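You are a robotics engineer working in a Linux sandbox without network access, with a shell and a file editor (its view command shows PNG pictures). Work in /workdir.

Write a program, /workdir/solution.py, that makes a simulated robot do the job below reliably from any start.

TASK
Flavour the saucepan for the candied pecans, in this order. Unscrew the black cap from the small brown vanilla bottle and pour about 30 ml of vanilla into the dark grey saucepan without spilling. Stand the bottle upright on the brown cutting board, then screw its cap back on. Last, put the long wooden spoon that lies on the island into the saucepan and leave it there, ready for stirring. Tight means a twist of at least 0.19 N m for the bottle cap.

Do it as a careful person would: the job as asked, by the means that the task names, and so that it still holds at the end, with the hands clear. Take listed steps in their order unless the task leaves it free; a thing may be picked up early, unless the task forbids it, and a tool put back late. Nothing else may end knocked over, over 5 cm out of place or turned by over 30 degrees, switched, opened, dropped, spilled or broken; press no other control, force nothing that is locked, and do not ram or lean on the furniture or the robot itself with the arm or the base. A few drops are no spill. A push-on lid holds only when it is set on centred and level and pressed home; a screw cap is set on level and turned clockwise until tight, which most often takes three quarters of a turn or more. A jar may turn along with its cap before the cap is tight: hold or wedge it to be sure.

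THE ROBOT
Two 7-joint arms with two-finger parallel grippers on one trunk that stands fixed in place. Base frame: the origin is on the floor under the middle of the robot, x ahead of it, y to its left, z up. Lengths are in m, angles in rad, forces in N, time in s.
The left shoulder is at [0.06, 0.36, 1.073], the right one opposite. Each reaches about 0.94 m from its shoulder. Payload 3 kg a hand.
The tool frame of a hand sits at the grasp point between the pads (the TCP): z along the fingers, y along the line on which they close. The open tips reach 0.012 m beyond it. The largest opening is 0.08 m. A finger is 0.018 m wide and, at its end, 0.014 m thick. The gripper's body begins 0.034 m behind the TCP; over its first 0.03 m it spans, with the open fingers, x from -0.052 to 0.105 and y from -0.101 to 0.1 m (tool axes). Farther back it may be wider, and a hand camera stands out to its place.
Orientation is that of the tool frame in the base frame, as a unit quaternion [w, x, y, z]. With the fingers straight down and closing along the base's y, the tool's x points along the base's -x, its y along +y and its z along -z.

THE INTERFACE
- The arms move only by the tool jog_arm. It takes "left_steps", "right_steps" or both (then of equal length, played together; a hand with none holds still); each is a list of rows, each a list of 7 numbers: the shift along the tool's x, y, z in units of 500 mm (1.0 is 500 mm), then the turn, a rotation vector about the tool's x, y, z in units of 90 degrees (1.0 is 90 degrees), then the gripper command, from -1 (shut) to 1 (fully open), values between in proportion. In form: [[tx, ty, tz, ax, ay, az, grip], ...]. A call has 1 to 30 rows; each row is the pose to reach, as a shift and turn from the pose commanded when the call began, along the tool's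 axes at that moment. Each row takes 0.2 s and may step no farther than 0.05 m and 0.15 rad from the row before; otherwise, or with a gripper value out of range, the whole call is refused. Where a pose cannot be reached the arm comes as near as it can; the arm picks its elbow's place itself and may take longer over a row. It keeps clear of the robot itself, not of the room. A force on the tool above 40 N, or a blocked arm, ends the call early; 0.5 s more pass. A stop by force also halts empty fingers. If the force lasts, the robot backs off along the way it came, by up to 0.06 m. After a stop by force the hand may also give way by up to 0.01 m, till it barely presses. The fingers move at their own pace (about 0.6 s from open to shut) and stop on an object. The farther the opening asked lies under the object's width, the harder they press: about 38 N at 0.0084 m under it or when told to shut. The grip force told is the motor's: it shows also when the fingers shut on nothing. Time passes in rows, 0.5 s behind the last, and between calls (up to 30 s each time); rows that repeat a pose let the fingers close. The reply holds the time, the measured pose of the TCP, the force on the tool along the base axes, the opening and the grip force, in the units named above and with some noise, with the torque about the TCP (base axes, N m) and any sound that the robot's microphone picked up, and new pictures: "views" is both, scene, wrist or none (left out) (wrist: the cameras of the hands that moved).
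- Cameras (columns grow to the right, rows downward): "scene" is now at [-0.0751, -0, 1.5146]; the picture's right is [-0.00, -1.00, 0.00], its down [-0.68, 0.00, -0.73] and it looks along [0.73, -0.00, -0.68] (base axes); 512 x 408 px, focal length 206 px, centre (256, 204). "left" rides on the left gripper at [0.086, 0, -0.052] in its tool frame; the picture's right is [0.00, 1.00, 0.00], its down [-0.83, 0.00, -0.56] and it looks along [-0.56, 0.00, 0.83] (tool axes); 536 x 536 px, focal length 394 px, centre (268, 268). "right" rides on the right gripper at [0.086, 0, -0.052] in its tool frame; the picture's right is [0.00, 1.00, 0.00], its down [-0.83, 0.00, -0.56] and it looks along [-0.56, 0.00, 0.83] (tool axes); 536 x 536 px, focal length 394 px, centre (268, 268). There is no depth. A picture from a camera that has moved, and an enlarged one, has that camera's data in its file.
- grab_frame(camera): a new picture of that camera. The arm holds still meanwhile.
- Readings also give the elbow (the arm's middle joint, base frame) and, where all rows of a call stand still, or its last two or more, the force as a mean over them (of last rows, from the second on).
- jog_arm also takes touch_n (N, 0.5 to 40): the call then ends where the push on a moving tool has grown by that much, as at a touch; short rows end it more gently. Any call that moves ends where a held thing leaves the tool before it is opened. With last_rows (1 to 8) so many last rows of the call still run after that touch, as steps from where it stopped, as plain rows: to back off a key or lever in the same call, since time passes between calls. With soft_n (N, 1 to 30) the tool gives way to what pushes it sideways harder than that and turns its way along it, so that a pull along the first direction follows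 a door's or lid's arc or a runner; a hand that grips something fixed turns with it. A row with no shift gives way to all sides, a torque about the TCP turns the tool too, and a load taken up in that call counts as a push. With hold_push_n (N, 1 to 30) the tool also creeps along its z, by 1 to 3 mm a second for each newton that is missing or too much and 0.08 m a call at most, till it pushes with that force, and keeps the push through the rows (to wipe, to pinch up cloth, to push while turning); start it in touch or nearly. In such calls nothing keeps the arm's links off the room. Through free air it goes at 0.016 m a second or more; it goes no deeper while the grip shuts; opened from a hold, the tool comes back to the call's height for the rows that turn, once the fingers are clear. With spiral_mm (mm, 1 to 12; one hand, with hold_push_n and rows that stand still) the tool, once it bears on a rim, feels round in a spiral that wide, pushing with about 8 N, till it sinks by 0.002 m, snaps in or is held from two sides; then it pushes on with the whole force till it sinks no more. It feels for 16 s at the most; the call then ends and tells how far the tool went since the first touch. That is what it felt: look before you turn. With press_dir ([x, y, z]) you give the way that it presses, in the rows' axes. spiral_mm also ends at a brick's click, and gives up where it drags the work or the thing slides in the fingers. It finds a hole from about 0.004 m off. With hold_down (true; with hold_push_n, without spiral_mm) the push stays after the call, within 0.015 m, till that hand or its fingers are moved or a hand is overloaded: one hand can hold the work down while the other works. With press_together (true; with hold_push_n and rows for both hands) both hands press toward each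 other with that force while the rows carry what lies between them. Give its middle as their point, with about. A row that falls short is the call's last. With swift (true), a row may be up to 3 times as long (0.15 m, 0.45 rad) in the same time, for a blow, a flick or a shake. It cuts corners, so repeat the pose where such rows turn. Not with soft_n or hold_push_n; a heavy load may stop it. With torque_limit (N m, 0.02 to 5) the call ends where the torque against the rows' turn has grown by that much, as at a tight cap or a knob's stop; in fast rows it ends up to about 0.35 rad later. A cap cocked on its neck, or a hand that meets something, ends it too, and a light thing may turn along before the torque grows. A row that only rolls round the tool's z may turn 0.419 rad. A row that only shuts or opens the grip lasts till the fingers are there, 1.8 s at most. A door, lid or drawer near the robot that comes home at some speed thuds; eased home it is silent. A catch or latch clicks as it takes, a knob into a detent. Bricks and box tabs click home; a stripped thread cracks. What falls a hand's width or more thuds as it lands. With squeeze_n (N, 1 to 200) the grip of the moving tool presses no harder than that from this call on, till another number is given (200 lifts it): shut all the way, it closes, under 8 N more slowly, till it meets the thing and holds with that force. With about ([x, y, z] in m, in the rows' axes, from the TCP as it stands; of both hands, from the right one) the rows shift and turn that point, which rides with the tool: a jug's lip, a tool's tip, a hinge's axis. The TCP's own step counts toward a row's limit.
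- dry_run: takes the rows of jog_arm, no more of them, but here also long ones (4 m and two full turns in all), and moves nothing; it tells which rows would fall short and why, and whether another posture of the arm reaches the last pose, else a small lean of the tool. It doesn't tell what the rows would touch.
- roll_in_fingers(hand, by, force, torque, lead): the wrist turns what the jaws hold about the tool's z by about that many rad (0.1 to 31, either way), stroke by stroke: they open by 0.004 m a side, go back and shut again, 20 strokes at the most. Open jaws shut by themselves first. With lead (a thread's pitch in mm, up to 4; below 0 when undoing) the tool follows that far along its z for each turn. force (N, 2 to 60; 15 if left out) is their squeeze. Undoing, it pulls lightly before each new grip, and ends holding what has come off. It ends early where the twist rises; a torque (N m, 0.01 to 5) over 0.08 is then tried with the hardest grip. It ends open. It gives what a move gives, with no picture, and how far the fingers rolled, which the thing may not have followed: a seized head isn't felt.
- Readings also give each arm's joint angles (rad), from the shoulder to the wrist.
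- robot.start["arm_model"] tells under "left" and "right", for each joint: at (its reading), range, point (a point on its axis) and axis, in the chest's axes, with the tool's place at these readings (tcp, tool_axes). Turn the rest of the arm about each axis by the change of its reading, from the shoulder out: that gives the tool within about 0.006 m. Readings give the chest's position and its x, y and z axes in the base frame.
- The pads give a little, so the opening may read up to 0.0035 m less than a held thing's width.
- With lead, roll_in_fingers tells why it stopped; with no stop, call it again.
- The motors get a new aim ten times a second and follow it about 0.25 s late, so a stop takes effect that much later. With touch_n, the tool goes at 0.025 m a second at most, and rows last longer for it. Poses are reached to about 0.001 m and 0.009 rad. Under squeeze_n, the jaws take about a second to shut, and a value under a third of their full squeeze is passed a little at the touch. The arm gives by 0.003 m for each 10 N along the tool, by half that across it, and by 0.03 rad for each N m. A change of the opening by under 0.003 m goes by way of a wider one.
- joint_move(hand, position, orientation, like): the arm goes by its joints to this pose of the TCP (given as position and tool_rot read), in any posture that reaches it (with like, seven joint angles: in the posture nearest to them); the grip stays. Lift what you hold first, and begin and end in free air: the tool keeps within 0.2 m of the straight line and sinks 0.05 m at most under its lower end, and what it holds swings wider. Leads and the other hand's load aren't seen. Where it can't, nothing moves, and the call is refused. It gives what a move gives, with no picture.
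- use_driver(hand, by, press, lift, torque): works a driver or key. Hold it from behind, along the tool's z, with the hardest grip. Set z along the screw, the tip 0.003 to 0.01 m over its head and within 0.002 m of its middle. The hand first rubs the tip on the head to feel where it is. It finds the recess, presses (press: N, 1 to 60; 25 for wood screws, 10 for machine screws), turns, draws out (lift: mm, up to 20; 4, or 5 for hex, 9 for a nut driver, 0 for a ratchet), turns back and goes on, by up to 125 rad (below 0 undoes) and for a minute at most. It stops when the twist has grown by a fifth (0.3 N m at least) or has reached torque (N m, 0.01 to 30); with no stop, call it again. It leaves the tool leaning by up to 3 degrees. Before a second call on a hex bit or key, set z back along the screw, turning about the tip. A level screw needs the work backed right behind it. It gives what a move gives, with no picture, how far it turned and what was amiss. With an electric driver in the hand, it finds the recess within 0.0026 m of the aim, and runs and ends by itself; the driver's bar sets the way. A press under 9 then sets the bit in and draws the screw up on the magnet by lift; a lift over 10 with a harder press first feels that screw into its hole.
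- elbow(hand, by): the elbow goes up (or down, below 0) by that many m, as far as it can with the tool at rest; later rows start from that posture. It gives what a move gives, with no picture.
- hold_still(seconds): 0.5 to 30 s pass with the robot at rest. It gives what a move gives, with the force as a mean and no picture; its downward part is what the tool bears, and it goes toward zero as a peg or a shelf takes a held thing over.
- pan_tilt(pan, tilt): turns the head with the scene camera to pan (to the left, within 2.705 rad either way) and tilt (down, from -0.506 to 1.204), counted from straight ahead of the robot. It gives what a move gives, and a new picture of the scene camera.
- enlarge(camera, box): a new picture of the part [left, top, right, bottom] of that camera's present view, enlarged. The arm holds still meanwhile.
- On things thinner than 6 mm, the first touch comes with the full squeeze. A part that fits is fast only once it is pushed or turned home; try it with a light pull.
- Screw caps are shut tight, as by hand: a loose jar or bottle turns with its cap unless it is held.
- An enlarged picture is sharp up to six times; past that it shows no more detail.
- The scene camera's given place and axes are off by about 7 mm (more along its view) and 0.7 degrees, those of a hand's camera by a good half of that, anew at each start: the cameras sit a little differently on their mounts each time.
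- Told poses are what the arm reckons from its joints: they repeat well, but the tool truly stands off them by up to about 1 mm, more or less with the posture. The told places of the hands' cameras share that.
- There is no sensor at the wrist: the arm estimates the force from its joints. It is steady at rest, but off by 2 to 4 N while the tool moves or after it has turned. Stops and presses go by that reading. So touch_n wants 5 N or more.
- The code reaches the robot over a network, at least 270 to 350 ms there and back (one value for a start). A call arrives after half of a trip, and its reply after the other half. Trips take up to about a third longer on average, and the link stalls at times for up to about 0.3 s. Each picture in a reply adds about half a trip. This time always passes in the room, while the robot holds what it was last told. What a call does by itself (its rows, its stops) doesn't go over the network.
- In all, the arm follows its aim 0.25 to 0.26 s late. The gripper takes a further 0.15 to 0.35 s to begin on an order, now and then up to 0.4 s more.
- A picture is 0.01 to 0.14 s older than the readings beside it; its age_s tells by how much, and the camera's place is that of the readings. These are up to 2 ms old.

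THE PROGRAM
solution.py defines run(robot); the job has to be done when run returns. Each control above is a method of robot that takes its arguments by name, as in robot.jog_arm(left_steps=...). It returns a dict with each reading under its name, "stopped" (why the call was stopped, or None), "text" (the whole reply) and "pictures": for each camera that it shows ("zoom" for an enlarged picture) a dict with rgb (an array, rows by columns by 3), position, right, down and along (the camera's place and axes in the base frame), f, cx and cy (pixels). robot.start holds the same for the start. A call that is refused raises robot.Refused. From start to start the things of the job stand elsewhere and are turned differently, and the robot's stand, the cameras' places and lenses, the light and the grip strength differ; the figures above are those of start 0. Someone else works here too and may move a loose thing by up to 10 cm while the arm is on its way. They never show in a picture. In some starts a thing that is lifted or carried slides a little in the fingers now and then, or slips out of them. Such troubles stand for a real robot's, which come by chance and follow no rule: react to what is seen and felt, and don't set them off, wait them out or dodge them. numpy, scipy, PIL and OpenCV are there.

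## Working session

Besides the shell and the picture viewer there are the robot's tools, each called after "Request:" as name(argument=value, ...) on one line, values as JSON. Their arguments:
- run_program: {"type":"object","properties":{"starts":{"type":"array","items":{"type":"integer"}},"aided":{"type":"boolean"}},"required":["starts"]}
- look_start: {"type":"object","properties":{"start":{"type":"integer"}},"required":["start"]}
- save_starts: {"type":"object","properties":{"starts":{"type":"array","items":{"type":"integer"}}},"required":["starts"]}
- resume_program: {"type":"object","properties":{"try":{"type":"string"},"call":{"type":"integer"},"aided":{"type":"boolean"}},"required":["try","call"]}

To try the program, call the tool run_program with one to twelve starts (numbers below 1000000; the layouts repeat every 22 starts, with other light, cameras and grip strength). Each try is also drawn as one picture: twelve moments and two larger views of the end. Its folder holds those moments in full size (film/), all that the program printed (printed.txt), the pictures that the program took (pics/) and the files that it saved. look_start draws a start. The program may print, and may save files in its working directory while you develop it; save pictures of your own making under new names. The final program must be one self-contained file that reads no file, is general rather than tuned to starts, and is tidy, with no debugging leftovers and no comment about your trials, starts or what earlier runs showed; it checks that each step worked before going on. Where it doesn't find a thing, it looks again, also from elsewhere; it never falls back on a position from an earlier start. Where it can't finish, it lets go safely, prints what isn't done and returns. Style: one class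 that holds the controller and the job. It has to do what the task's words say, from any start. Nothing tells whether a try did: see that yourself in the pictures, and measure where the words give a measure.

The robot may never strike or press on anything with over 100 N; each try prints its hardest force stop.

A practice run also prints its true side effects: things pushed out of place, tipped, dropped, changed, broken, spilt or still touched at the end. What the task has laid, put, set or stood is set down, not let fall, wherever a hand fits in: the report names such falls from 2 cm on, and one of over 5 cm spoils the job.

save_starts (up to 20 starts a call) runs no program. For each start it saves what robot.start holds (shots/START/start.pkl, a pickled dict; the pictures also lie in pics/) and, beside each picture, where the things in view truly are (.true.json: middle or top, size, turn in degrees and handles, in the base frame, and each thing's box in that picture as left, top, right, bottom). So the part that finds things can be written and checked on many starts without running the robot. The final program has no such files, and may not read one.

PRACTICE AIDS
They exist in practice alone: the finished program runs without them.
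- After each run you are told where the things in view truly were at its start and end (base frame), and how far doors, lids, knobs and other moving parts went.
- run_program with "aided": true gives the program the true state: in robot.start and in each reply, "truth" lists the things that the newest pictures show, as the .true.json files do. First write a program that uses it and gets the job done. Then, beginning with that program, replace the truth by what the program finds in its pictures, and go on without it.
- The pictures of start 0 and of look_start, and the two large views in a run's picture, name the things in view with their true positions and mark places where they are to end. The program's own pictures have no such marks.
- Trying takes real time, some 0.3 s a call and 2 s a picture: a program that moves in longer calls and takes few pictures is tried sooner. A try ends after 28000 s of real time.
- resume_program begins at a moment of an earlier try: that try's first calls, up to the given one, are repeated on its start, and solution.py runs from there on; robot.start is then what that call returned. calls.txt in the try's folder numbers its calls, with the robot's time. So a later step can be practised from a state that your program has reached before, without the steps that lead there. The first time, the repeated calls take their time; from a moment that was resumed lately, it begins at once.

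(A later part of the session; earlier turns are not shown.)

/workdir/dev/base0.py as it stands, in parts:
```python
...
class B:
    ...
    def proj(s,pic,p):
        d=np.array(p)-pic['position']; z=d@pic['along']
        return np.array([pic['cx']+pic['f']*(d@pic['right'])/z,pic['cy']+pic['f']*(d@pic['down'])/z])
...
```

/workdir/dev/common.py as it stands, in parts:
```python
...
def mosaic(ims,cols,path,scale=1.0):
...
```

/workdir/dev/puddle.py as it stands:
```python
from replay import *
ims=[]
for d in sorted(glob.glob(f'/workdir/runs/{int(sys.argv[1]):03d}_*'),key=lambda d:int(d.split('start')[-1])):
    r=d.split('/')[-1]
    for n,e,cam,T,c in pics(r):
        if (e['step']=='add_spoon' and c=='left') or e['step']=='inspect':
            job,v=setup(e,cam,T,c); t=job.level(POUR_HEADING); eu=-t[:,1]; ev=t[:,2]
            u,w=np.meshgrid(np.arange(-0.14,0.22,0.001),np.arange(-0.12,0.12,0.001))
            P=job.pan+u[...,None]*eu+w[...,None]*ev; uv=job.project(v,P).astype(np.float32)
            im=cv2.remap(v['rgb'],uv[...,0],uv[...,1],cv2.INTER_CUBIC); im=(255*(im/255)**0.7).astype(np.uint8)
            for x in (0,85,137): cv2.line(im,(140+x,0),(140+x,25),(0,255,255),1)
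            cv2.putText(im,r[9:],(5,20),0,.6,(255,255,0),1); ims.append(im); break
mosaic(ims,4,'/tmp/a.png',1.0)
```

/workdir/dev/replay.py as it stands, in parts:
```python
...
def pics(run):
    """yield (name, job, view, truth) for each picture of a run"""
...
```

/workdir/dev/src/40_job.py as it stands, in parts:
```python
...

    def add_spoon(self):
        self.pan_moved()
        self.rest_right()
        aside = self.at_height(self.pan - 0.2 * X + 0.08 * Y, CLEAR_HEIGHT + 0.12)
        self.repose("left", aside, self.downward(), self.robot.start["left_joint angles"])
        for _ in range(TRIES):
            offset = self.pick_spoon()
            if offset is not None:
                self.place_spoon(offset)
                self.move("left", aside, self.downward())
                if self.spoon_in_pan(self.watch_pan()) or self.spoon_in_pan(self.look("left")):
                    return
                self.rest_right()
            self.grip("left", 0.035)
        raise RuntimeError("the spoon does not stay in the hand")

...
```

```bash
cd /workdir/dev && ./sum 29 tight seat; ./ev 029_start23 17 62 | grep -v true: | cut -c1-210; ./build
```

```text
029_start23 95 pour[46]SLIP [83]seat [-0.0012  0.0003 -0.0003] [88]tight 4.52 
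029_start24 77 [63]seat [-0.0004 -0.0004 -0.0016] [70]tight 6.439 
029_start30 97 pour[49]SLIP [85]seat [ 0.     -0.0007 -0.0001] [90]tight 4.52 add_spo[97]short right [ 0.0003 -0.0004 -0.0418]  
[17] t=44.4 jog_arm {left_steps: 9} p=[0.6763,0.0292,0.9794] gap=0.0799 F=[2.5,2.0,0.1] Tz=1.04
[18] t=46.4 jog_arm {left_steps: 1} p=[0.6761,0.029,0.9794] gap=0.0587 F=[3.3,1.8,-0.4] Tz=1.02
   # STEP open_bottle
[19] t=49.1 jog_arm {right_steps: 1} p=[0.6757,0.0287,1.0528] gap=0.0423 F=[-0.6,-0.1,-0.2] Tz=-0.12
[20] t=51.8 jog_arm {right_steps: 9} p=[0.6761,0.0289,1.0521] gap=0.0423 F=[1.1,-1.4,0.7] Tz=-0.02
[21] t=53.8 jog_arm {right_steps: 1} p=[0.6759,0.0285,1.0521] gap=0.0295 F=[0.6,-1.7,0.9] Tz=-0.02
[22] t=57.8 jog_arm {right_steps: 16} p=[0.6754,0.0292,1.0533] gap=0.0295 F=[-0.4,2.3,-1.2] Tz=-0.23
[23] t=59.3 jog_arm {right_steps: 1} p=[0.6756,0.0288,1.0531] gap=0.0416 F=[-0.6,0.5,-1.1] Tz=-0.25
[24] t=63.3 jog_arm {right_steps: 16} p=[0.675,0.0294,1.0528] gap=0.0416 F=[0.5,-0.9,0.9] Tz=-0.08
[25] t=65.2 jog_arm {right_steps: 1} p=[0.6751,0.029,1.053] gap=0.0297 F=[-0.4,-1.7,0.9] Tz=-0.12
[26] t=69.3 jog_arm {right_steps: 16} p=[0.6748,0.0289,1.0542] gap=0.0297 F=[-0.7,0.8,0.8] Tz=-0.34
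[27] t=71.0 jog_arm {right_steps: 1} p=[0.6759,0.0291,1.054] gap=0.0419 F=[0.7,0.4,-0.7] Tz=-0.32
[28] t=75.1 jog_arm {right_steps: 16} p=[0.6754,0.0287,1.0536] gap=0.0419 F=[0.4,-2.0,-0.4] Tz=-0.08
[29] t=77.0 jog_arm {right_steps: 1} p=[0.6754,0.0287,1.0538] gap=0.0295 F=[0.3,-2.1,0.3] Tz=-0.09
[30] t=81.1 jog_arm {right_steps: 16} p=[0.6754,0.029,1.0544] gap=0.0295 F=[0.7,-0.3,-0.1] Tz=-0.19
[31] t=83.5 jog_arm {right_steps: 8,touch_n: 12} p=[0.6755,0.029,1.0707] gap=0.0295 F=[-0.2,-0.4,-0.5] Tz=-0.01
   # DROP right
[32] t=85.0 jog_arm {right_steps: 1} p=[0.6755,0.029,1.0705] gap=0.0416 F=[-0.4,0.1,-0.5] Tz=0.03
[33] t=86.7 jog_arm {right_steps: 4} p=[0.6751,0.0287,1.0804] gap=0.0416 F=[1.2,-0.3,0.4] Tz=-0.02
[34] t=88.3 jog_arm {right_steps: 1} p=[0.6752,0.0287,1.0803] gap=0.0 F=[1.4,-0.5,0.5] Tz=-0.03
[35] t=90.6 jog_arm {right_steps: 7} p=[0.6729,0.0268,1.165] gap=0.0 F=[0.2,0.4,-1.2] Tz=0.13
[36] t=92.3 jog_arm {right_steps: 1} p=[0.6728,0.0269,1.165] gap=0.0605 F=[0.1,0.3,-1.5] Tz=0.14
[37] t=93.9 jog_arm {right_steps: 4} p=[0.6758,0.0284,1.1053] gap=0.0605 F=[-1.3,0.5,-1.6] Tz=0.04
[38] t=96.4 jog_arm {right_steps: 8} p=[0.6755,0.0291,1.0549] gap=0.0605 F=[-0.3,0.1,0.1] Tz=0.1
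[39] t=98.4 jog_arm {right_steps: 1} p=[0.6753,0.0293,1.0552] gap=0.0295 F=[-0.4,0.6,-0.4] Tz=0.05
[40] t=100.8 jog_arm {right_steps: 8,touch_n: 12} p=[0.6755,0.0289,1.071] gap=0.0295 F=[-0.1,-0.2,-0.5] Tz=-0.04
[41] t=102.5 jog_arm {right_steps: 4} p=[0.6753,0.0285,1.0952] gap=0.0295 F=[-0.2,1.3,-1.1] Tz=-0.03
[42] t=102.5 grab_frame {camera: left}
   # neck [0.6769 0.03   1.054 ] 0.959 [ 0.0008  0.     -0.0015] ERR [ 1.9  1.  -1. ]
   # STEP pour
[43] t=105.0 jog_arm {right_steps: 4} p=[0.6728,0.0267,1.165] gap=0.0295 F=[0.5,-0.3,0.5] Tz=-0.03
[44] t=107.2 jog_arm {right_steps: 7} p=[0.5748,-0.0204,1.3044] gap=0.0295 F=[-0.8,0.2,-0.9] Tz=-0.24
[45] t=107.2 grab_frame {camera: right}
   # pan [0.7324 0.2254 0.921 ] [0.3556 0.3644 0.7161 0.7265] 0.7638 ERR [-0.2 -0.8]
[46] t=110.7 jog_arm {left_steps: 10} p=[0.6755,0.0293,1.0991] gap=0.0 F=[2.3,0.3,0.5] Tz=1.01 stopped in row 10 (left hand): the held thing left the tool; 
[47] t=112.3 jog_arm {left_steps: 1} p=[0.6755,0.029,1.0988] gap=0.0648 F=[3.3,-0.6,-0.3] Tz=1.05
[48] t=113.8 jog_arm {left_steps: 1} p=[0.6755,0.029,1.0988] gap=0.0798 F=[3.0,-0.6,-0.8] Tz=1.04
[49] t=116.8 jog_arm {left_steps: 11} p=[0.5356,0.0296,1.1189] gap=0.0798 F=[3.6,0.4,0.5] Tz=1.0
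[50] t=117.9 jog_arm {left_steps: 1} p=[0.5359,0.0284,1.1185] gap=0.0798 F=[3.8,1.7,0.1] Tz=0.88
[51] t=119.8 jog_arm {left_steps: 5} p=[0.5363,0.0287,1.0209] gap=0.0798 F=[2.5,-0.4,-2.2] Tz=1.15
[52] t=119.8 grab_frame {camera: left}
   # bottle [0.6729 0.0359 0.921 ] [0.223  0.2674 0.2806 0.3608 0.7376] ERR [-3.1  2.9  0. ]
[53] t=122.1 jog_arm {left_steps: 4} p=[0.603,0.0359,0.999] gap=0.0798 F=[4.6,2.0,1.4] Tz=0.89
[54] t=124.8 jog_arm {left_steps: 9} p=[0.6732,0.0357,0.979] gap=0.0798 F=[2.4,0.0,-1.2] Tz=0.97
[55] t=124.8 grab_frame {camera: left}
   # neck [0.6782 0.0347 1.0545] 0.9478 [ 0.0048 -0.0023 -0.001 ] ERR [ 2.2  1.7 -0.5]
[56] t=127.2 jog_arm {left_steps: 4} p=[0.6786,0.0344,0.9793] gap=0.0798 F=[2.4,1.7,-0.3] Tz=0.83
[57] t=129.2 jog_arm {left_steps: 1} p=[0.6785,0.034,0.9793] gap=0.0581 F=[3.9,1.4,0.0] Tz=0.71
[58] t=130.8 jog_arm {left_steps: 4} p=[0.6781,0.0346,1.0043] gap=0.058 F=[5.2,1.8,-5.9] Tz=0.61
[59] t=132.5 jog_arm {left_steps: 4} p=[0.676,0.0284,1.004] gap=0.058 F=[3.4,1.1,-4.5] Tz=0.86
[60] t=133.5 jog_arm {left_steps: 1} p=[0.6761,0.0285,1.0042] gap=0.058 F=[3.4,1.8,-5.3] Tz=0.75
[61] t=135.8 jog_arm {left_steps: 13,touch_n: 7} p=[0.6765,0.0286,0.9956] gap=0.058 F=[-0.1,-0.8,1.1] Tz=0.11 stopped in row 7 (left hand): the force on the tool changed by as much as was asked; 
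[62] t=137.5 jog_arm {left_steps: 10,touch_n: 7} p=[0.6764,0.0286,0.9956] gap=0.058 F=[1.0,-0.5,0.7] Tz=0.1 stopped in row 4 (left hand): the force on the tool changed by as much as was asked; 
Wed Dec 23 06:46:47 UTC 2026
```

Request:
run_program(starts=[22,33,34,35,37,39,40,41,42,44], aided=true)

```text
start 22: the program ran to its end; ended at 286 s after 129 calls; force stops 0; side effects: none; picture: runs/030_start22/film.png
truly, at the start (base frame, m): vanilla bottle middle [0.687, -0.226, 0.982], turned -179.0 degrees; saucepan middle [0.798, 0.039, 0.988], turned -80.0 degrees; cutting board top [0.822, 0.056, 0.921], turned 90.0 degrees; wooden spoon middle [0.6, 0.139, 0.921], turned -85.0 degrees; bottle cap middle [0.687, -0.226, 1.044], turned -179.0 degrees
truly, at the end (base frame, m): vanilla bottle middle [0.72, -0.066, 0.988], turned -180.0 degrees; saucepan middle [0.798, 0.039, 0.988], turned -80.0 degrees; cutting board top [0.822, 0.056, 0.921], turned 90.0 degrees; wooden spoon middle [0.783, 0.179, 0.995], turned -90.0 degrees; bottle cap middle [0.72, -0.066, 1.05], turned -122.0 degrees
truly, parts that move: island top drawer slides from 0 (shut) to 390 (open) mm: 0 at the start, 0 to 0 on the way, 0 at the end

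start 33: the program ran to its end; ended at 296 s after 125 calls; force stops 0; side effects: none; picture: runs/030_start33/film.png
truly, at the start (base frame, m): vanilla bottle middle [0.665, -0.176, 0.982], turned 2.0 degrees; saucepan middle [0.798, 0.089, 0.988], turned -80.0 degrees; cutting board top [0.822, 0.106, 0.921], turned 90.0 degrees; wooden spoon middle [0.6, 0.13, 0.921], turned 90.0 degrees; bottle cap middle [0.665, -0.176, 1.044], turned 2.0 degrees
truly, at the end (base frame, m): vanilla bottle middle [0.723, -0.023, 0.988], turned 0.0 degrees; saucepan middle [0.798, 0.089, 0.988], turned -80.0 degrees; cutting board top [0.822, 0.106, 0.921], turned 90.0 degrees; wooden spoon middle [0.73, 0.164, 0.995], turned 14.0 degrees; bottle cap middle [0.723, -0.023, 1.05], turned 58.0 degrees
truly, parts that move: island top drawer slides from 0 (shut) to 390 (open) mm: 0 at the start, 0 to 0 on the way, 0 at the end

start 34: the program ran to its end; ended at 315 s after 136 calls; force stops 0; side effects: none; picture: runs/030_start34/film.png
truly, at the start (base frame, m): vanilla bottle middle [0.733, -0.229, 0.982], turned 117.0 degrees; saucepan middle [0.798, 0.039, 0.988], turned -80.0 degrees; cutting board top [0.822, 0.056, 0.921], turned 90.0 degrees; wooden spoon middle [0.6, 0.08, 0.921], turned 90.0 degrees; bottle cap middle [0.733, -0.229, 1.044], turned 117.0 degrees; bag of pecans middle [0.66, -0.465, 0.97]
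truly, at the end (base frame, m): vanilla bottle middle [0.716, -0.075, 0.988], turned 124.0 degrees; saucepan middle [0.798, 0.04, 0.988], turned -80.0 degrees; cutting board top [0.822, 0.056, 0.921], turned 90.0 degrees; wooden spoon middle [0.756, 0.168, 0.993], turned -59.0 degrees; bottle cap middle [0.716, -0.075, 1.05], turned 177.0 degrees
truly, parts that move: island top drawer slides from 0 (shut) to 390 (open) mm: 0 at the start, 0 to 0 on the way, 0 at the end

start 35: the program ran to its end; ended at 293 s after 127 calls; force stops 0; side effects: none; picture: runs/030_start35/film.png
truly, at the start (base frame, m): vanilla bottle middle [0.538, -0.075, 0.982], turned 90.0 degrees; saucepan middle [0.748, 0.089, 0.988], turned -80.0 degrees; cutting board top [0.772, 0.106, 0.921], turned 90.0 degrees; wooden spoon middle [0.55, 0.13, 0.921], turned 90.0 degrees; bottle cap middle [0.538, -0.075, 1.044], turned 90.0 degrees
truly, at the end (base frame, m): vanilla bottle middle [0.664, -0.022, 0.988], turned 89.0 degrees; saucepan middle [0.748, 0.089, 0.988], turned -80.0 degrees; cutting board top [0.772, 0.106, 0.921], turned 90.0 degrees; wooden spoon middle [0.678, 0.167, 0.995], turned 14.0 degrees; bottle cap middle [0.664, -0.022, 1.05], turned 146.0 degrees
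truly, parts that move: island top drawer slides from 0 (shut) to 390 (open) mm: 0 at the start, 0 to 0 on the way, 0 at the end

start 37: the program ran to its end; ended at 326 s after 151 calls; force stops 3, the hardest at 41 N; side effects: none; picture: runs/030_start37/film.png
truly, at the start (base frame, m): vanilla bottle middle [0.741, -0.178, 0.982], turned -10.0 degrees; saucepan middle [0.748, 0.089, 0.988], turned -80.0 degrees; cutting board top [0.772, 0.106, 0.921], turned 90.0 degrees; wooden spoon middle [0.55, 0.13, 0.921], turned 90.0 degrees; bottle cap middle [0.741, -0.178, 1.044], turned -10.0 degrees; cutting board middle [0.772, 0.106, 0.918], turned 89.0 degrees
truly, at the end (base frame, m): vanilla bottle middle [0.683, -0.038, 0.988], turned -19.0 degrees; saucepan middle [0.748, 0.089, 0.988], turned -80.0 degrees; cutting board top [0.772, 0.106, 0.921], turned 90.0 degrees; wooden spoon middle [0.685, 0.164, 0.993], turned 15.0 degrees; bottle cap middle [0.683, -0.038, 1.05], turned 34.0 degrees
truly, parts that move: island top drawer slides from 0 (shut) to 390 (open) mm: 0 at the start, 0 to 0 on the way, 0 at the end

start 39: the program ran to its end; ended at 279 s after 124 calls; force stops 0; side effects: none; picture: runs/030_start39/film.png
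truly, at the start (base frame, m): vanilla bottle middle [0.556, -0.224, 0.982], turned 164.0 degrees; saucepan middle [0.748, 0.039, 0.988], turned -80.0 degrees; cutting board top [0.772, 0.056, 0.921], turned 90.0 degrees; wooden spoon middle [0.527, 0.124, 0.921], turned -85.0 degrees; bottle cap middle [0.556, -0.224, 1.044], turned 164.0 degrees; bag of pecans middle [0.61, -0.465, 0.97]
truly, at the end (base frame, m): vanilla bottle middle [0.682, -0.084, 0.988], turned 162.0 degrees; saucepan middle [0.748, 0.039, 0.988], turned -80.0 degrees; cutting board top [0.772, 0.056, 0.921], turned 90.0 degrees; wooden spoon middle [0.734, 0.185, 0.997], turned -90.0 degrees; bottle cap middle [0.682, -0.084, 1.05], turned -150.0 degrees
truly, parts that move: island top drawer slides from 0 (shut) to 390 (open) mm: 0 at the start, 0 to 0 on the way, 0 at the end

start 40: the program ran to its end; ended at 313 s after 136 calls; force stops 0; side effects: none; picture: runs/030_start40/film.png
truly, at the start (base frame, m): vanilla bottle middle [0.583, -0.247, 0.982], turned -157.0 degrees; saucepan middle [0.748, 0.039, 0.988], turned -80.0 degrees; cutting board top [0.772, 0.056, 0.921], turned 90.0 degrees; wooden spoon middle [0.545, -0.029, 0.921], turned -100.0 degrees; bottle cap middle [0.583, -0.247, 1.044], turned -157.0 degrees; bag of pecans middle [0.61, -0.465, 0.97]
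truly, at the end (base frame, m): vanilla bottle middle [0.666, -0.071, 0.988], turned -154.0 degrees; saucepan middle [0.748, 0.039, 0.988], turned -80.0 degrees; cutting board top [0.772, 0.056, 0.921], turned 90.0 degrees; wooden spoon middle [0.744, 0.181, 0.995], turned -105.0 degrees; bottle cap middle [0.666, -0.071, 1.05], turned -96.0 degrees
truly, parts that move: island top drawer slides from 0 (shut) to 390 (open) mm: 0 at the start, 0 to 0 on the way, 0 at the end

start 41: the program ran to its end; ended at 289 s after 127 calls; force stops 0; side effects: none; picture: runs/030_start41/film.png
truly, at the start (base frame, m): vanilla bottle middle [0.555, -0.072, 0.982], turned 114.0 degrees; saucepan middle [0.748, 0.139, 0.988], turned -80.0 degrees; cutting board top [0.772, 0.156, 0.921], turned 90.0 degrees; wooden spoon middle [0.55, 0.18, 0.921], turned 90.0 degrees; bottle cap middle [0.555, -0.072, 1.044], turned 114.0 degrees
truly, at the end (base frame, m): vanilla bottle middle [0.665, 0.024, 0.988], turned 114.0 degrees; saucepan middle [0.748, 0.139, 0.988], turned -80.0 degrees; cutting board top [0.772, 0.156, 0.921], turned 90.0 degrees; wooden spoon middle [0.683, 0.217, 0.993], turned 14.0 degrees; bottle cap middle [0.665, 0.024, 1.05], turned 170.0 degrees
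truly, parts that move: island top drawer slides from 0 (shut) to 390 (open) mm: 0 at the start, 0 to 0 on the way, 0 at the end

start 42: the program ran to its end; ended at 288 s after 124 calls; force stops 0; side effects: none; picture: runs/030_start42/film.png
truly, at the start (base frame, m): vanilla bottle middle [0.69, -0.271, 0.982], turned 78.0 degrees; saucepan middle [0.798, 0.089, 0.988], turned -80.0 degrees; cutting board top [0.822, 0.106, 0.921], turned 90.0 degrees; wooden spoon middle [0.578, 0.291, 0.921], turned -95.0 degrees; bottle cap middle [0.69, -0.271, 1.044], turned 78.0 degrees
truly, at the end (base frame, m): vanilla bottle middle [0.723, -0.024, 0.988], turned 86.0 degrees; saucepan middle [0.799, 0.091, 0.988], turned -78.0 degrees; cutting board top [0.822, 0.106, 0.921], turned 90.0 degrees; wooden spoon middle [0.777, 0.227, 0.993], turned -88.0 degrees; bottle cap middle [0.723, -0.024, 1.05], turned 143.0 degrees
truly, parts that move: island top drawer slides from 0 (shut) to 390 (open) mm: 0 at the start, 0 to 0 on the way, 0 at the end

start 44: the program ran to its end; ended at 288 s after 125 calls; force stops 0; side effects: none; picture: runs/030_start44/film.png
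truly, at the start (base frame, m): vanilla bottle middle [0.687, -0.226, 0.982], turned -179.0 degrees; saucepan middle [0.798, 0.039, 0.988], turned -80.0 degrees; cutting board top [0.822, 0.056, 0.921], turned 90.0 degrees; wooden spoon middle [0.6, 0.139, 0.921], turned -85.0 degrees; bottle cap middle [0.687, -0.226, 1.044], turned -179.0 degrees; bag of pecans middle [0.66, -0.465, 0.97]
truly, at the end (base frame, m): vanilla bottle middle [0.722, -0.078, 0.988], turned 180.0 degrees; saucepan middle [0.798, 0.039, 0.988], turned -80.0 degrees; cutting board top [0.822, 0.056, 0.921], turned 90.0 degrees; wooden spoon middle [0.784, 0.178, 0.994], turned -90.0 degrees; bottle cap middle [0.722, -0.078, 1.05], turned -122.0 degrees
truly, parts that move: island top drawer slides from 0 (shut) to 390 (open) mm: 0 at the start, 0 to 0 on the way, 0 at the end
```

```bash
cd /workdir/dev; ./sum 30 tight poured spot rest; cat onset.py; python3 onset.py 30; python3 puddle.py 30
```

```text
030_start22 129 [3]spot [-0.1  -0.13  0.  ] [69]poured 76.9142 80.9544 81.0 screw_c[84]stopped in row 3 (right hand): it sank and bears again, or is held from two sides; the com [89]tight 4.537 [123]rest [ 0.0005 -0.0007  0.001 ] 
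030_start33 125 [3]spot [-0.1  -0.13  0.  ] [69]poured 77.1231 81.0148 81.0 [87]tight 4.537 [119]rest [ 0.0002 -0.0003 -0.0016] 
030_start34 136 [3]spot [-0.1  -0.13  0.  ] fetch_b[12]SLIP [80]poured 76.9949 80.9302 81.0 [98]tight 4.537 [130]rest [-0.0006  0.0003 -0.0025] 
030_start35 127 [3]spot [-0.1  -0.13  0.  ] [69]poured 76.8246 80.8345 81.0 [89]tight 6.422 [121]rest [-0.0005  0.0002 -0.002 ] 
030_start37 151 [3]spot [-0.1  -0.13  0.  ] pour[41]short left [ 0.0006 -0.0003  0.0155]  pour[42]stopped in row 3 (left hand): the force on the tool passed its limit at 41 N (the readings pour[43]short left [ 0.0019 -0.0004  0.0144]  pour[44]stopped in row 4 (left hand): the force on the tool passed its limit at 40 N (the readings pour[45]short left [0.003  0.0001 0.0136]  pour[46]short left [0.0013 0.0003 0.0059]  pour[47]stopped in row 4 (left hand): the force on the tool passed its limit at 40 N (the readings [90]poured 77.5484 81.4941 82.0 screw_c[105]stopped in row 3 (right hand): it sank and bears again, or is held from two sides; the com [110]tight 4.52 [145]rest [-0.0002  0.0002 -0.0018] 
030_start39 124 [3]spot [-0.1  -0.13  0.  ] [70]poured 77.0284 81.5966 81.5 [88]tight 4.52 [118]rest [ 0.0001 -0.0008  0.0001] 
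030_start40 136 [3]spot [-0.1  -0.13  0.  ] fetch_b[13]SLIP [82]poured 77.0763 81.5868 81.5 [100]tight 4.52 [130]rest [ 0.0002  0.0005 -0.0019] 
030_start41 127 [3]spot [-0.1  -0.13  0.  ] [70]poured 77.1832 81.4647 81.5 screw_c[85]stopped in row 3 (right hand): it sank and bears again, or is held from two sides; the com [90]tight 4.537 [121]rest [-0.0003  0.0005 -0.0017] 
030_start42 124 [3]spot [-0.1  -0.13  0.  ] [70]poured 77.3077 81.4257 81.5 [88]tight 4.52 [118]rest [-0.0002  0.0004 -0.0021] 
030_start44 125 [3]spot [-0.1  -0.13  0.  ] [70]poured 77.5044 81.6315 81.5 [89]tight 4.52 [119]rest [-0.0001  0.0003 -0.002 ] 
import sys,glob,re,numpy as np
for r in sys.argv[1:]:
  for d in sorted(glob.glob(f'/workdir/runs/{int(r):03d}_*'),key=lambda d:int(d.split('start')[-1])):
    rows=[];t=None;gap=None
    for l in open(d+'/dev.txt'):
        m=re.search(r'true: bottle \[.*?\] y\S+ t(\S+)',l)
        if m: t=float(m.group(1))
        if 'views' in l: gap=re.search(r'gap=(\S+)',l).group(1)
        if '# drips' in l: w=l.split(); rows.append((float(w[3]),int(w[2]),t if t else np.nan))
    if not rows: continue
    a=np.array(rows); off=np.mean(a[:,2]-a[:,0]); wet=a[a[:,1]>25,0]
    est=np.median(wet[:3]-[0,.6,1.15])
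    print(d.split('/')[-1],gap,f'off {off:.2f} first {wet[0]:.1f} est {est:.2f} | true first {wet[0]+off:.2f} est {est+off:.2f} final {a[-1,0]+off:.2f}')
030_start22 0.0581 off 0.19 first 76.9 est 76.83 | true first 77.11 est 77.02 final 81.15
030_start33 0.0582 off -0.06 first 77.1 est 77.06 | true first 77.06 est 76.99 final 80.95
030_start34 0.0591 off -0.16 first 77.0 est 76.88 | true first 76.83 est 76.71 final 80.77
030_start35 0.0592 off -0.08 first 76.9 est 76.72 | true first 76.80 est 76.65 final 80.75
030_start37 0.0583 off 0.07 first 77.5 est 77.55 | true first 77.62 est 77.62 final 81.57
030_start39 0.0591 off -0.07 first 77.0 est 76.97 | true first 76.90 est 76.90 final 81.53
030_start40 0.0582 off -0.17 first 77.4 est 76.93 | true first 77.22 est 76.75 final 81.41
030_start41 0.0594 off 0.02 first 77.2 est 77.06 | true first 77.20 est 77.08 final 81.48
030_start42 0.0582 off -0.09 first 77.3 est 77.23 | true first 77.21 est 77.14 final 81.33
030_start44 0.0582 off 0.08 first 76.9 est 77.40 | true first 76.98 est 77.49 final 81.71
```

View /tmp/a.png

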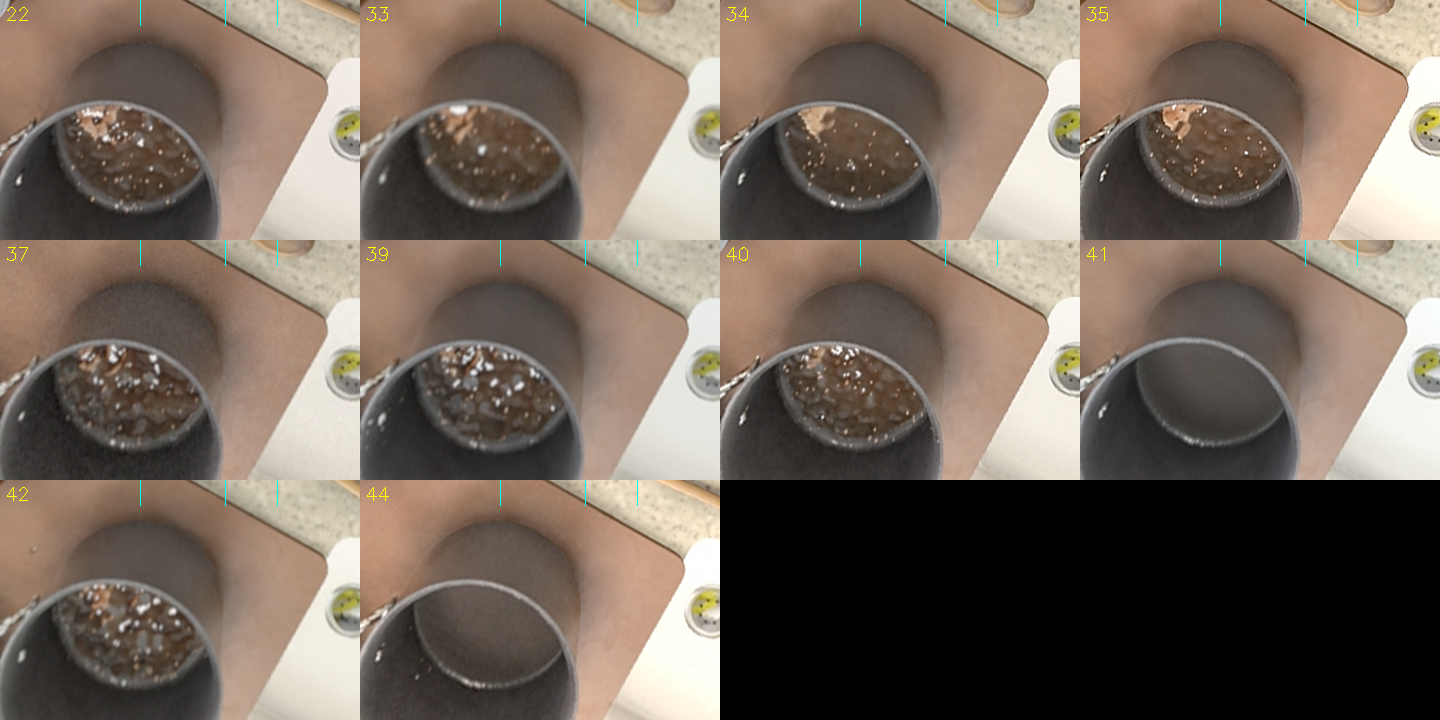

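```bash
cd /workdir/dev && cat > q3.py <<'EOF'
from replay import *
ims=[]
for r in sys.argv[1:]:
    L=[(n,e,cam) for n,e,cam,T,c in pics(r) if c=='right' and e['step'] in('pour','add_spoon')]
    for n,e,cam in (L[0],[l for l in L if l[1]['step']=='add_spoon'][0],L[-1]):
        im=cv2.imread(cam['file'])[...,::-1]; u,v=proj({k:np.array(x) if isinstance(x,list) else x for k,x in cam.items()},e['known']['pan']+[0,0,0.04]).astype(int)
        c=cv2.resize(im[max(v-100,0):v+100,u-100:u+100],None,fx=2,fy=2,interpolation=cv2.INTER_CUBIC).copy(); cv2.putText(c,r[9:]+' '+n,(3,14),0,0.5,(255,255,0),1); ims.append(c)
mosaic(ims,3,'/tmp/a.png')
EOF
python3 q3.py 030_start41 030_start44 030_start42; ./ev 030_start37 33 62 | cut -c1-290
```

```text
[33] t=78.4 grab_frame {camera: left}
      true: bottle [0.673,-0.027,0.988] y-10 t0 | pan [0.748,0.089,0.988] y-80 t0 | spoon [0.55,0.13,0.921] y90 t0 | cap [0.673,-0.027,1.093] y-43 t0
   # neck [ 0.6759 -0.0284  1.0535] 0.9372 [ 0.002  -0.0003 -0.002 ] ERR [ 2.9 -1.4 -1.5]
[34] t=81.0 jog_arm {right_steps: 6} p=[0.6726,-0.0271,1.1648] gap=0.0296 F=[-0.1,-1.0,0.6] Tz=-0.3
   # STEP pour
[35] t=83.3 jog_arm {right_steps: 7} p=[0.5743,-0.0748,1.3041] gap=0.0296 F=[-0.5,-1.3,0.7] Tz=-0.12
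[36] t=83.3 grab_frame {camera: right}
      true: bottle [0.673,-0.027,0.988] y-10 t0 | pan [0.748,0.089,0.988] y-80 t0 | spoon [0.55,0.13,0.921] y90 t0 | cap [0.575,-0.074,1.303] y-40 t26
   # pan [0.7353 0.1728 0.921 ] [0.2797 0.2976 0.6773 0.7209] 0.7727 ERR [ 2.7 -3.3]
[37] t=86.6 jog_arm {left_steps: 10} p=[0.6728,-0.0269,1.1072] gap=0.0589 F=[1.3,4.5,0.4] Tz=-0.25
[38] t=90.4 jog_arm {left_steps: 15} p=[0.7096,0.2207,1.1272] gap=0.0589 F=[0.0,1.4,1.7] Tz=0.06
[39] t=90.4 grab_frame {camera: left}
      true: bottle [0.708,0.22,1.096] y20 t0 | pan [0.748,0.089,0.988] y-80 t0 | spoon [0.55,0.13,0.921] y90 t0 | cap [0.575,-0.073,1.303] y-40 t26
   # neck [0.7193 0.2257 1.195 ] 0.2743 [ 0.009   0.0065 -0.0085] ERR [11.3  5.7 32. ]
[40] t=95.4 jog_arm {left_steps: 18} p=[0.6732,-0.027,1.1065] gap=0.0589 F=[0.6,3.5,2.5] Tz=-0.11
[41] t=98.0 jog_arm {left_steps: 9} p=[0.6734,-0.0275,1.0195] gap=0.0589 F=[-5.2,7.3,28.9] Tz=-0.2
[42] t=99.4 jog_arm {left_steps: 4} p=[0.6746,-0.0275,1.0185] gap=0.0589 F=[0.6,3.5,1.5] Tz=0.08 stops so far: 1,the hardest at 41 N stopped in row 3 (left hand): the force on the tool passed its limit at 41 N (the readings are from after the stop); 
[43] t=101.0 jog_arm {left_steps: 4} p=[0.6747,-0.0276,1.0184] gap=0.0589 F=[0.0,5.3,26.9] Tz=-0.05 stops so far: 1,the hardest at 41 N
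[44] t=102.6 jog_arm {left_steps: 4} p=[0.6759,-0.0274,1.0178] gap=0.0589 F=[0.3,3.3,2.7] Tz=-0.16 stops so far: 2,the hardest at 41 N stopped in row 4 (left hand): the force on the tool passed its limit at 40 N (the readings are from after the stop); 
[45] t=104.2 jog_arm {left_steps: 4} p=[0.6758,-0.0271,1.0176] gap=0.0589 F=[2.9,4.7,24.3] Tz=-0.28 stops so far: 2,the hardest at 41 N
[46] t=105.8 jog_arm {left_steps: 4} p=[0.6741,-0.0269,1.0099] gap=0.0589 F=[5.9,5.9,36.4] Tz=-0.39 stops so far: 2,the hardest at 41 N
[47] t=107.4 jog_arm {left_steps: 4} p=[0.6742,-0.027,1.0068] gap=0.0589 F=[0.4,4.5,2.7] Tz=-0.28 stops so far: 3,the hardest at 41 N stopped in row 4 (left hand): the force on the tool passed its limit at 40 N (the readings are from after the stop); 
[48] t=108.4 jog_arm {left_steps: 1} p=[0.6737,-0.0271,1.0066] gap=0.0589 F=[1.8,4.1,5.9] Tz=-0.28 stops so far: 3,the hardest at 41 N
[49] t=109.4 jog_arm {left_steps: 1} p=[0.6737,-0.0271,1.0066] gap=0.0589 F=[1.8,4.2,6.8] Tz=-0.27 stops so far: 3,the hardest at 41 N
[50] t=111.0 jog_arm {left_steps: 13,touch_n: 7} p=[0.6739,-0.0271,1.0066] gap=0.0589 F=[0.4,-0.4,0.4] Tz=0.14 stops so far: 3,the hardest at 41 N stopped in row 4 (left hand): the force on the tool changed by as much as was asked; 
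[51] t=112.7 jog_arm {left_steps: 14,touch_n: 7} p=[0.6736,-0.0271,1.0066] gap=0.0589 F=[0.8,-0.1,0.2] Tz=-0.05 stops so far: 3,the hardest at 41 N stopped in row 4 (left hand): the force on the tool changed by as much as was asked; 
[52] t=114.1 jog_arm {left_steps: 1} p=[0.6726,-0.0272,1.0068] gap=0.065 F=[-0.1,-0.3,0.1] Tz=0.04 stops so far: 3,the hardest at 41 N
[53] t=115.5 jog_arm {left_steps: 1} p=[0.6726,-0.0272,1.0069] gap=0.08 F=[0.1,-0.4,-0.2] Tz=0.05 stops so far: 3,the hardest at 41 N
[54] t=117.1 jog_arm {left_steps: 4} p=[0.6727,-0.0272,0.9794] gap=0.08 F=[-0.6,0.9,0.8] Tz=0.0 stops so far: 3,the hardest at 41 N
[55] t=119.0 jog_arm {left_steps: 1} p=[0.6727,-0.027,0.9795] gap=0.0589 F=[-0.6,0.8,0.7] Tz=-0.11 stops so far: 3,the hardest at 41 N
[56] t=121.8 jog_arm {left_steps: 10} p=[0.6725,-0.0274,1.1067] gap=0.0583 F=[-0.2,1.2,-3.8] Tz=-0.14 stops so far: 3,the hardest at 41 N
[57] t=125.6 jog_arm {left_steps: 15} p=[0.7088,0.2203,1.1269] gap=0.0583 F=[-0.5,-0.3,-2.7] Tz=-0.13 stops so far: 3,the hardest at 41 N
[58] t=125.6 grab_frame {camera: left}
      true: bottle [0.709,0.22,1.135] y26 t0 | pan [0.748,0.089,0.988] y-80 t0 | spoon [0.55,0.13,0.921] y90 t0 | cap [0.575,-0.073,1.303] y-40 t26
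   # neck [0.7119 0.2202 1.2002] 0.9173 [ 0.0025  0.0015 -0.0027] ERR [ 2.9  0.2 -1.8]
[59] t=127.3 jog_arm {right_steps: 1} p=[0.5746,-0.0745,1.3039] gap=0.0296 F=[-0.5,-2.1,0.2] Tz=0.02 stops so far: 3,the hardest at 41 N
[60] t=127.3 grab_frame {camera: right}
      true: bottle [0.709,0.22,1.135] y26 t0 | pan [0.748,0.089,0.988] y-80 t0 | spoon [0.55,0.13,0.921] y90 t0 | cap [0.575,-0.073,1.303] y-40 t26
   # pan [0.7353 0.1723 0.921 ] [0.3123 0.325  0.5165 0.5326] 0.5324 ERR [ 2.7 -3.8]
[61] t=133.0 jog_arm {left_steps: 22} p=[0.7092,0.2203,1.1266] gap=0.0583 F=[-1.7,-2.3,-2.1] Tz=0.27 stops so far: 3,the hardest at 41 N
[62] t=133.0 grab_frame {camera: left}
      true: bottle [0.714,0.214,1.129] y28 t68 | pan [0.748,0.089,0.988] y-80 t0 | spoon [0.55,0.13,0.921] y90 t0 | cap [0.575,-0.073,1.303] y-40 t26
```

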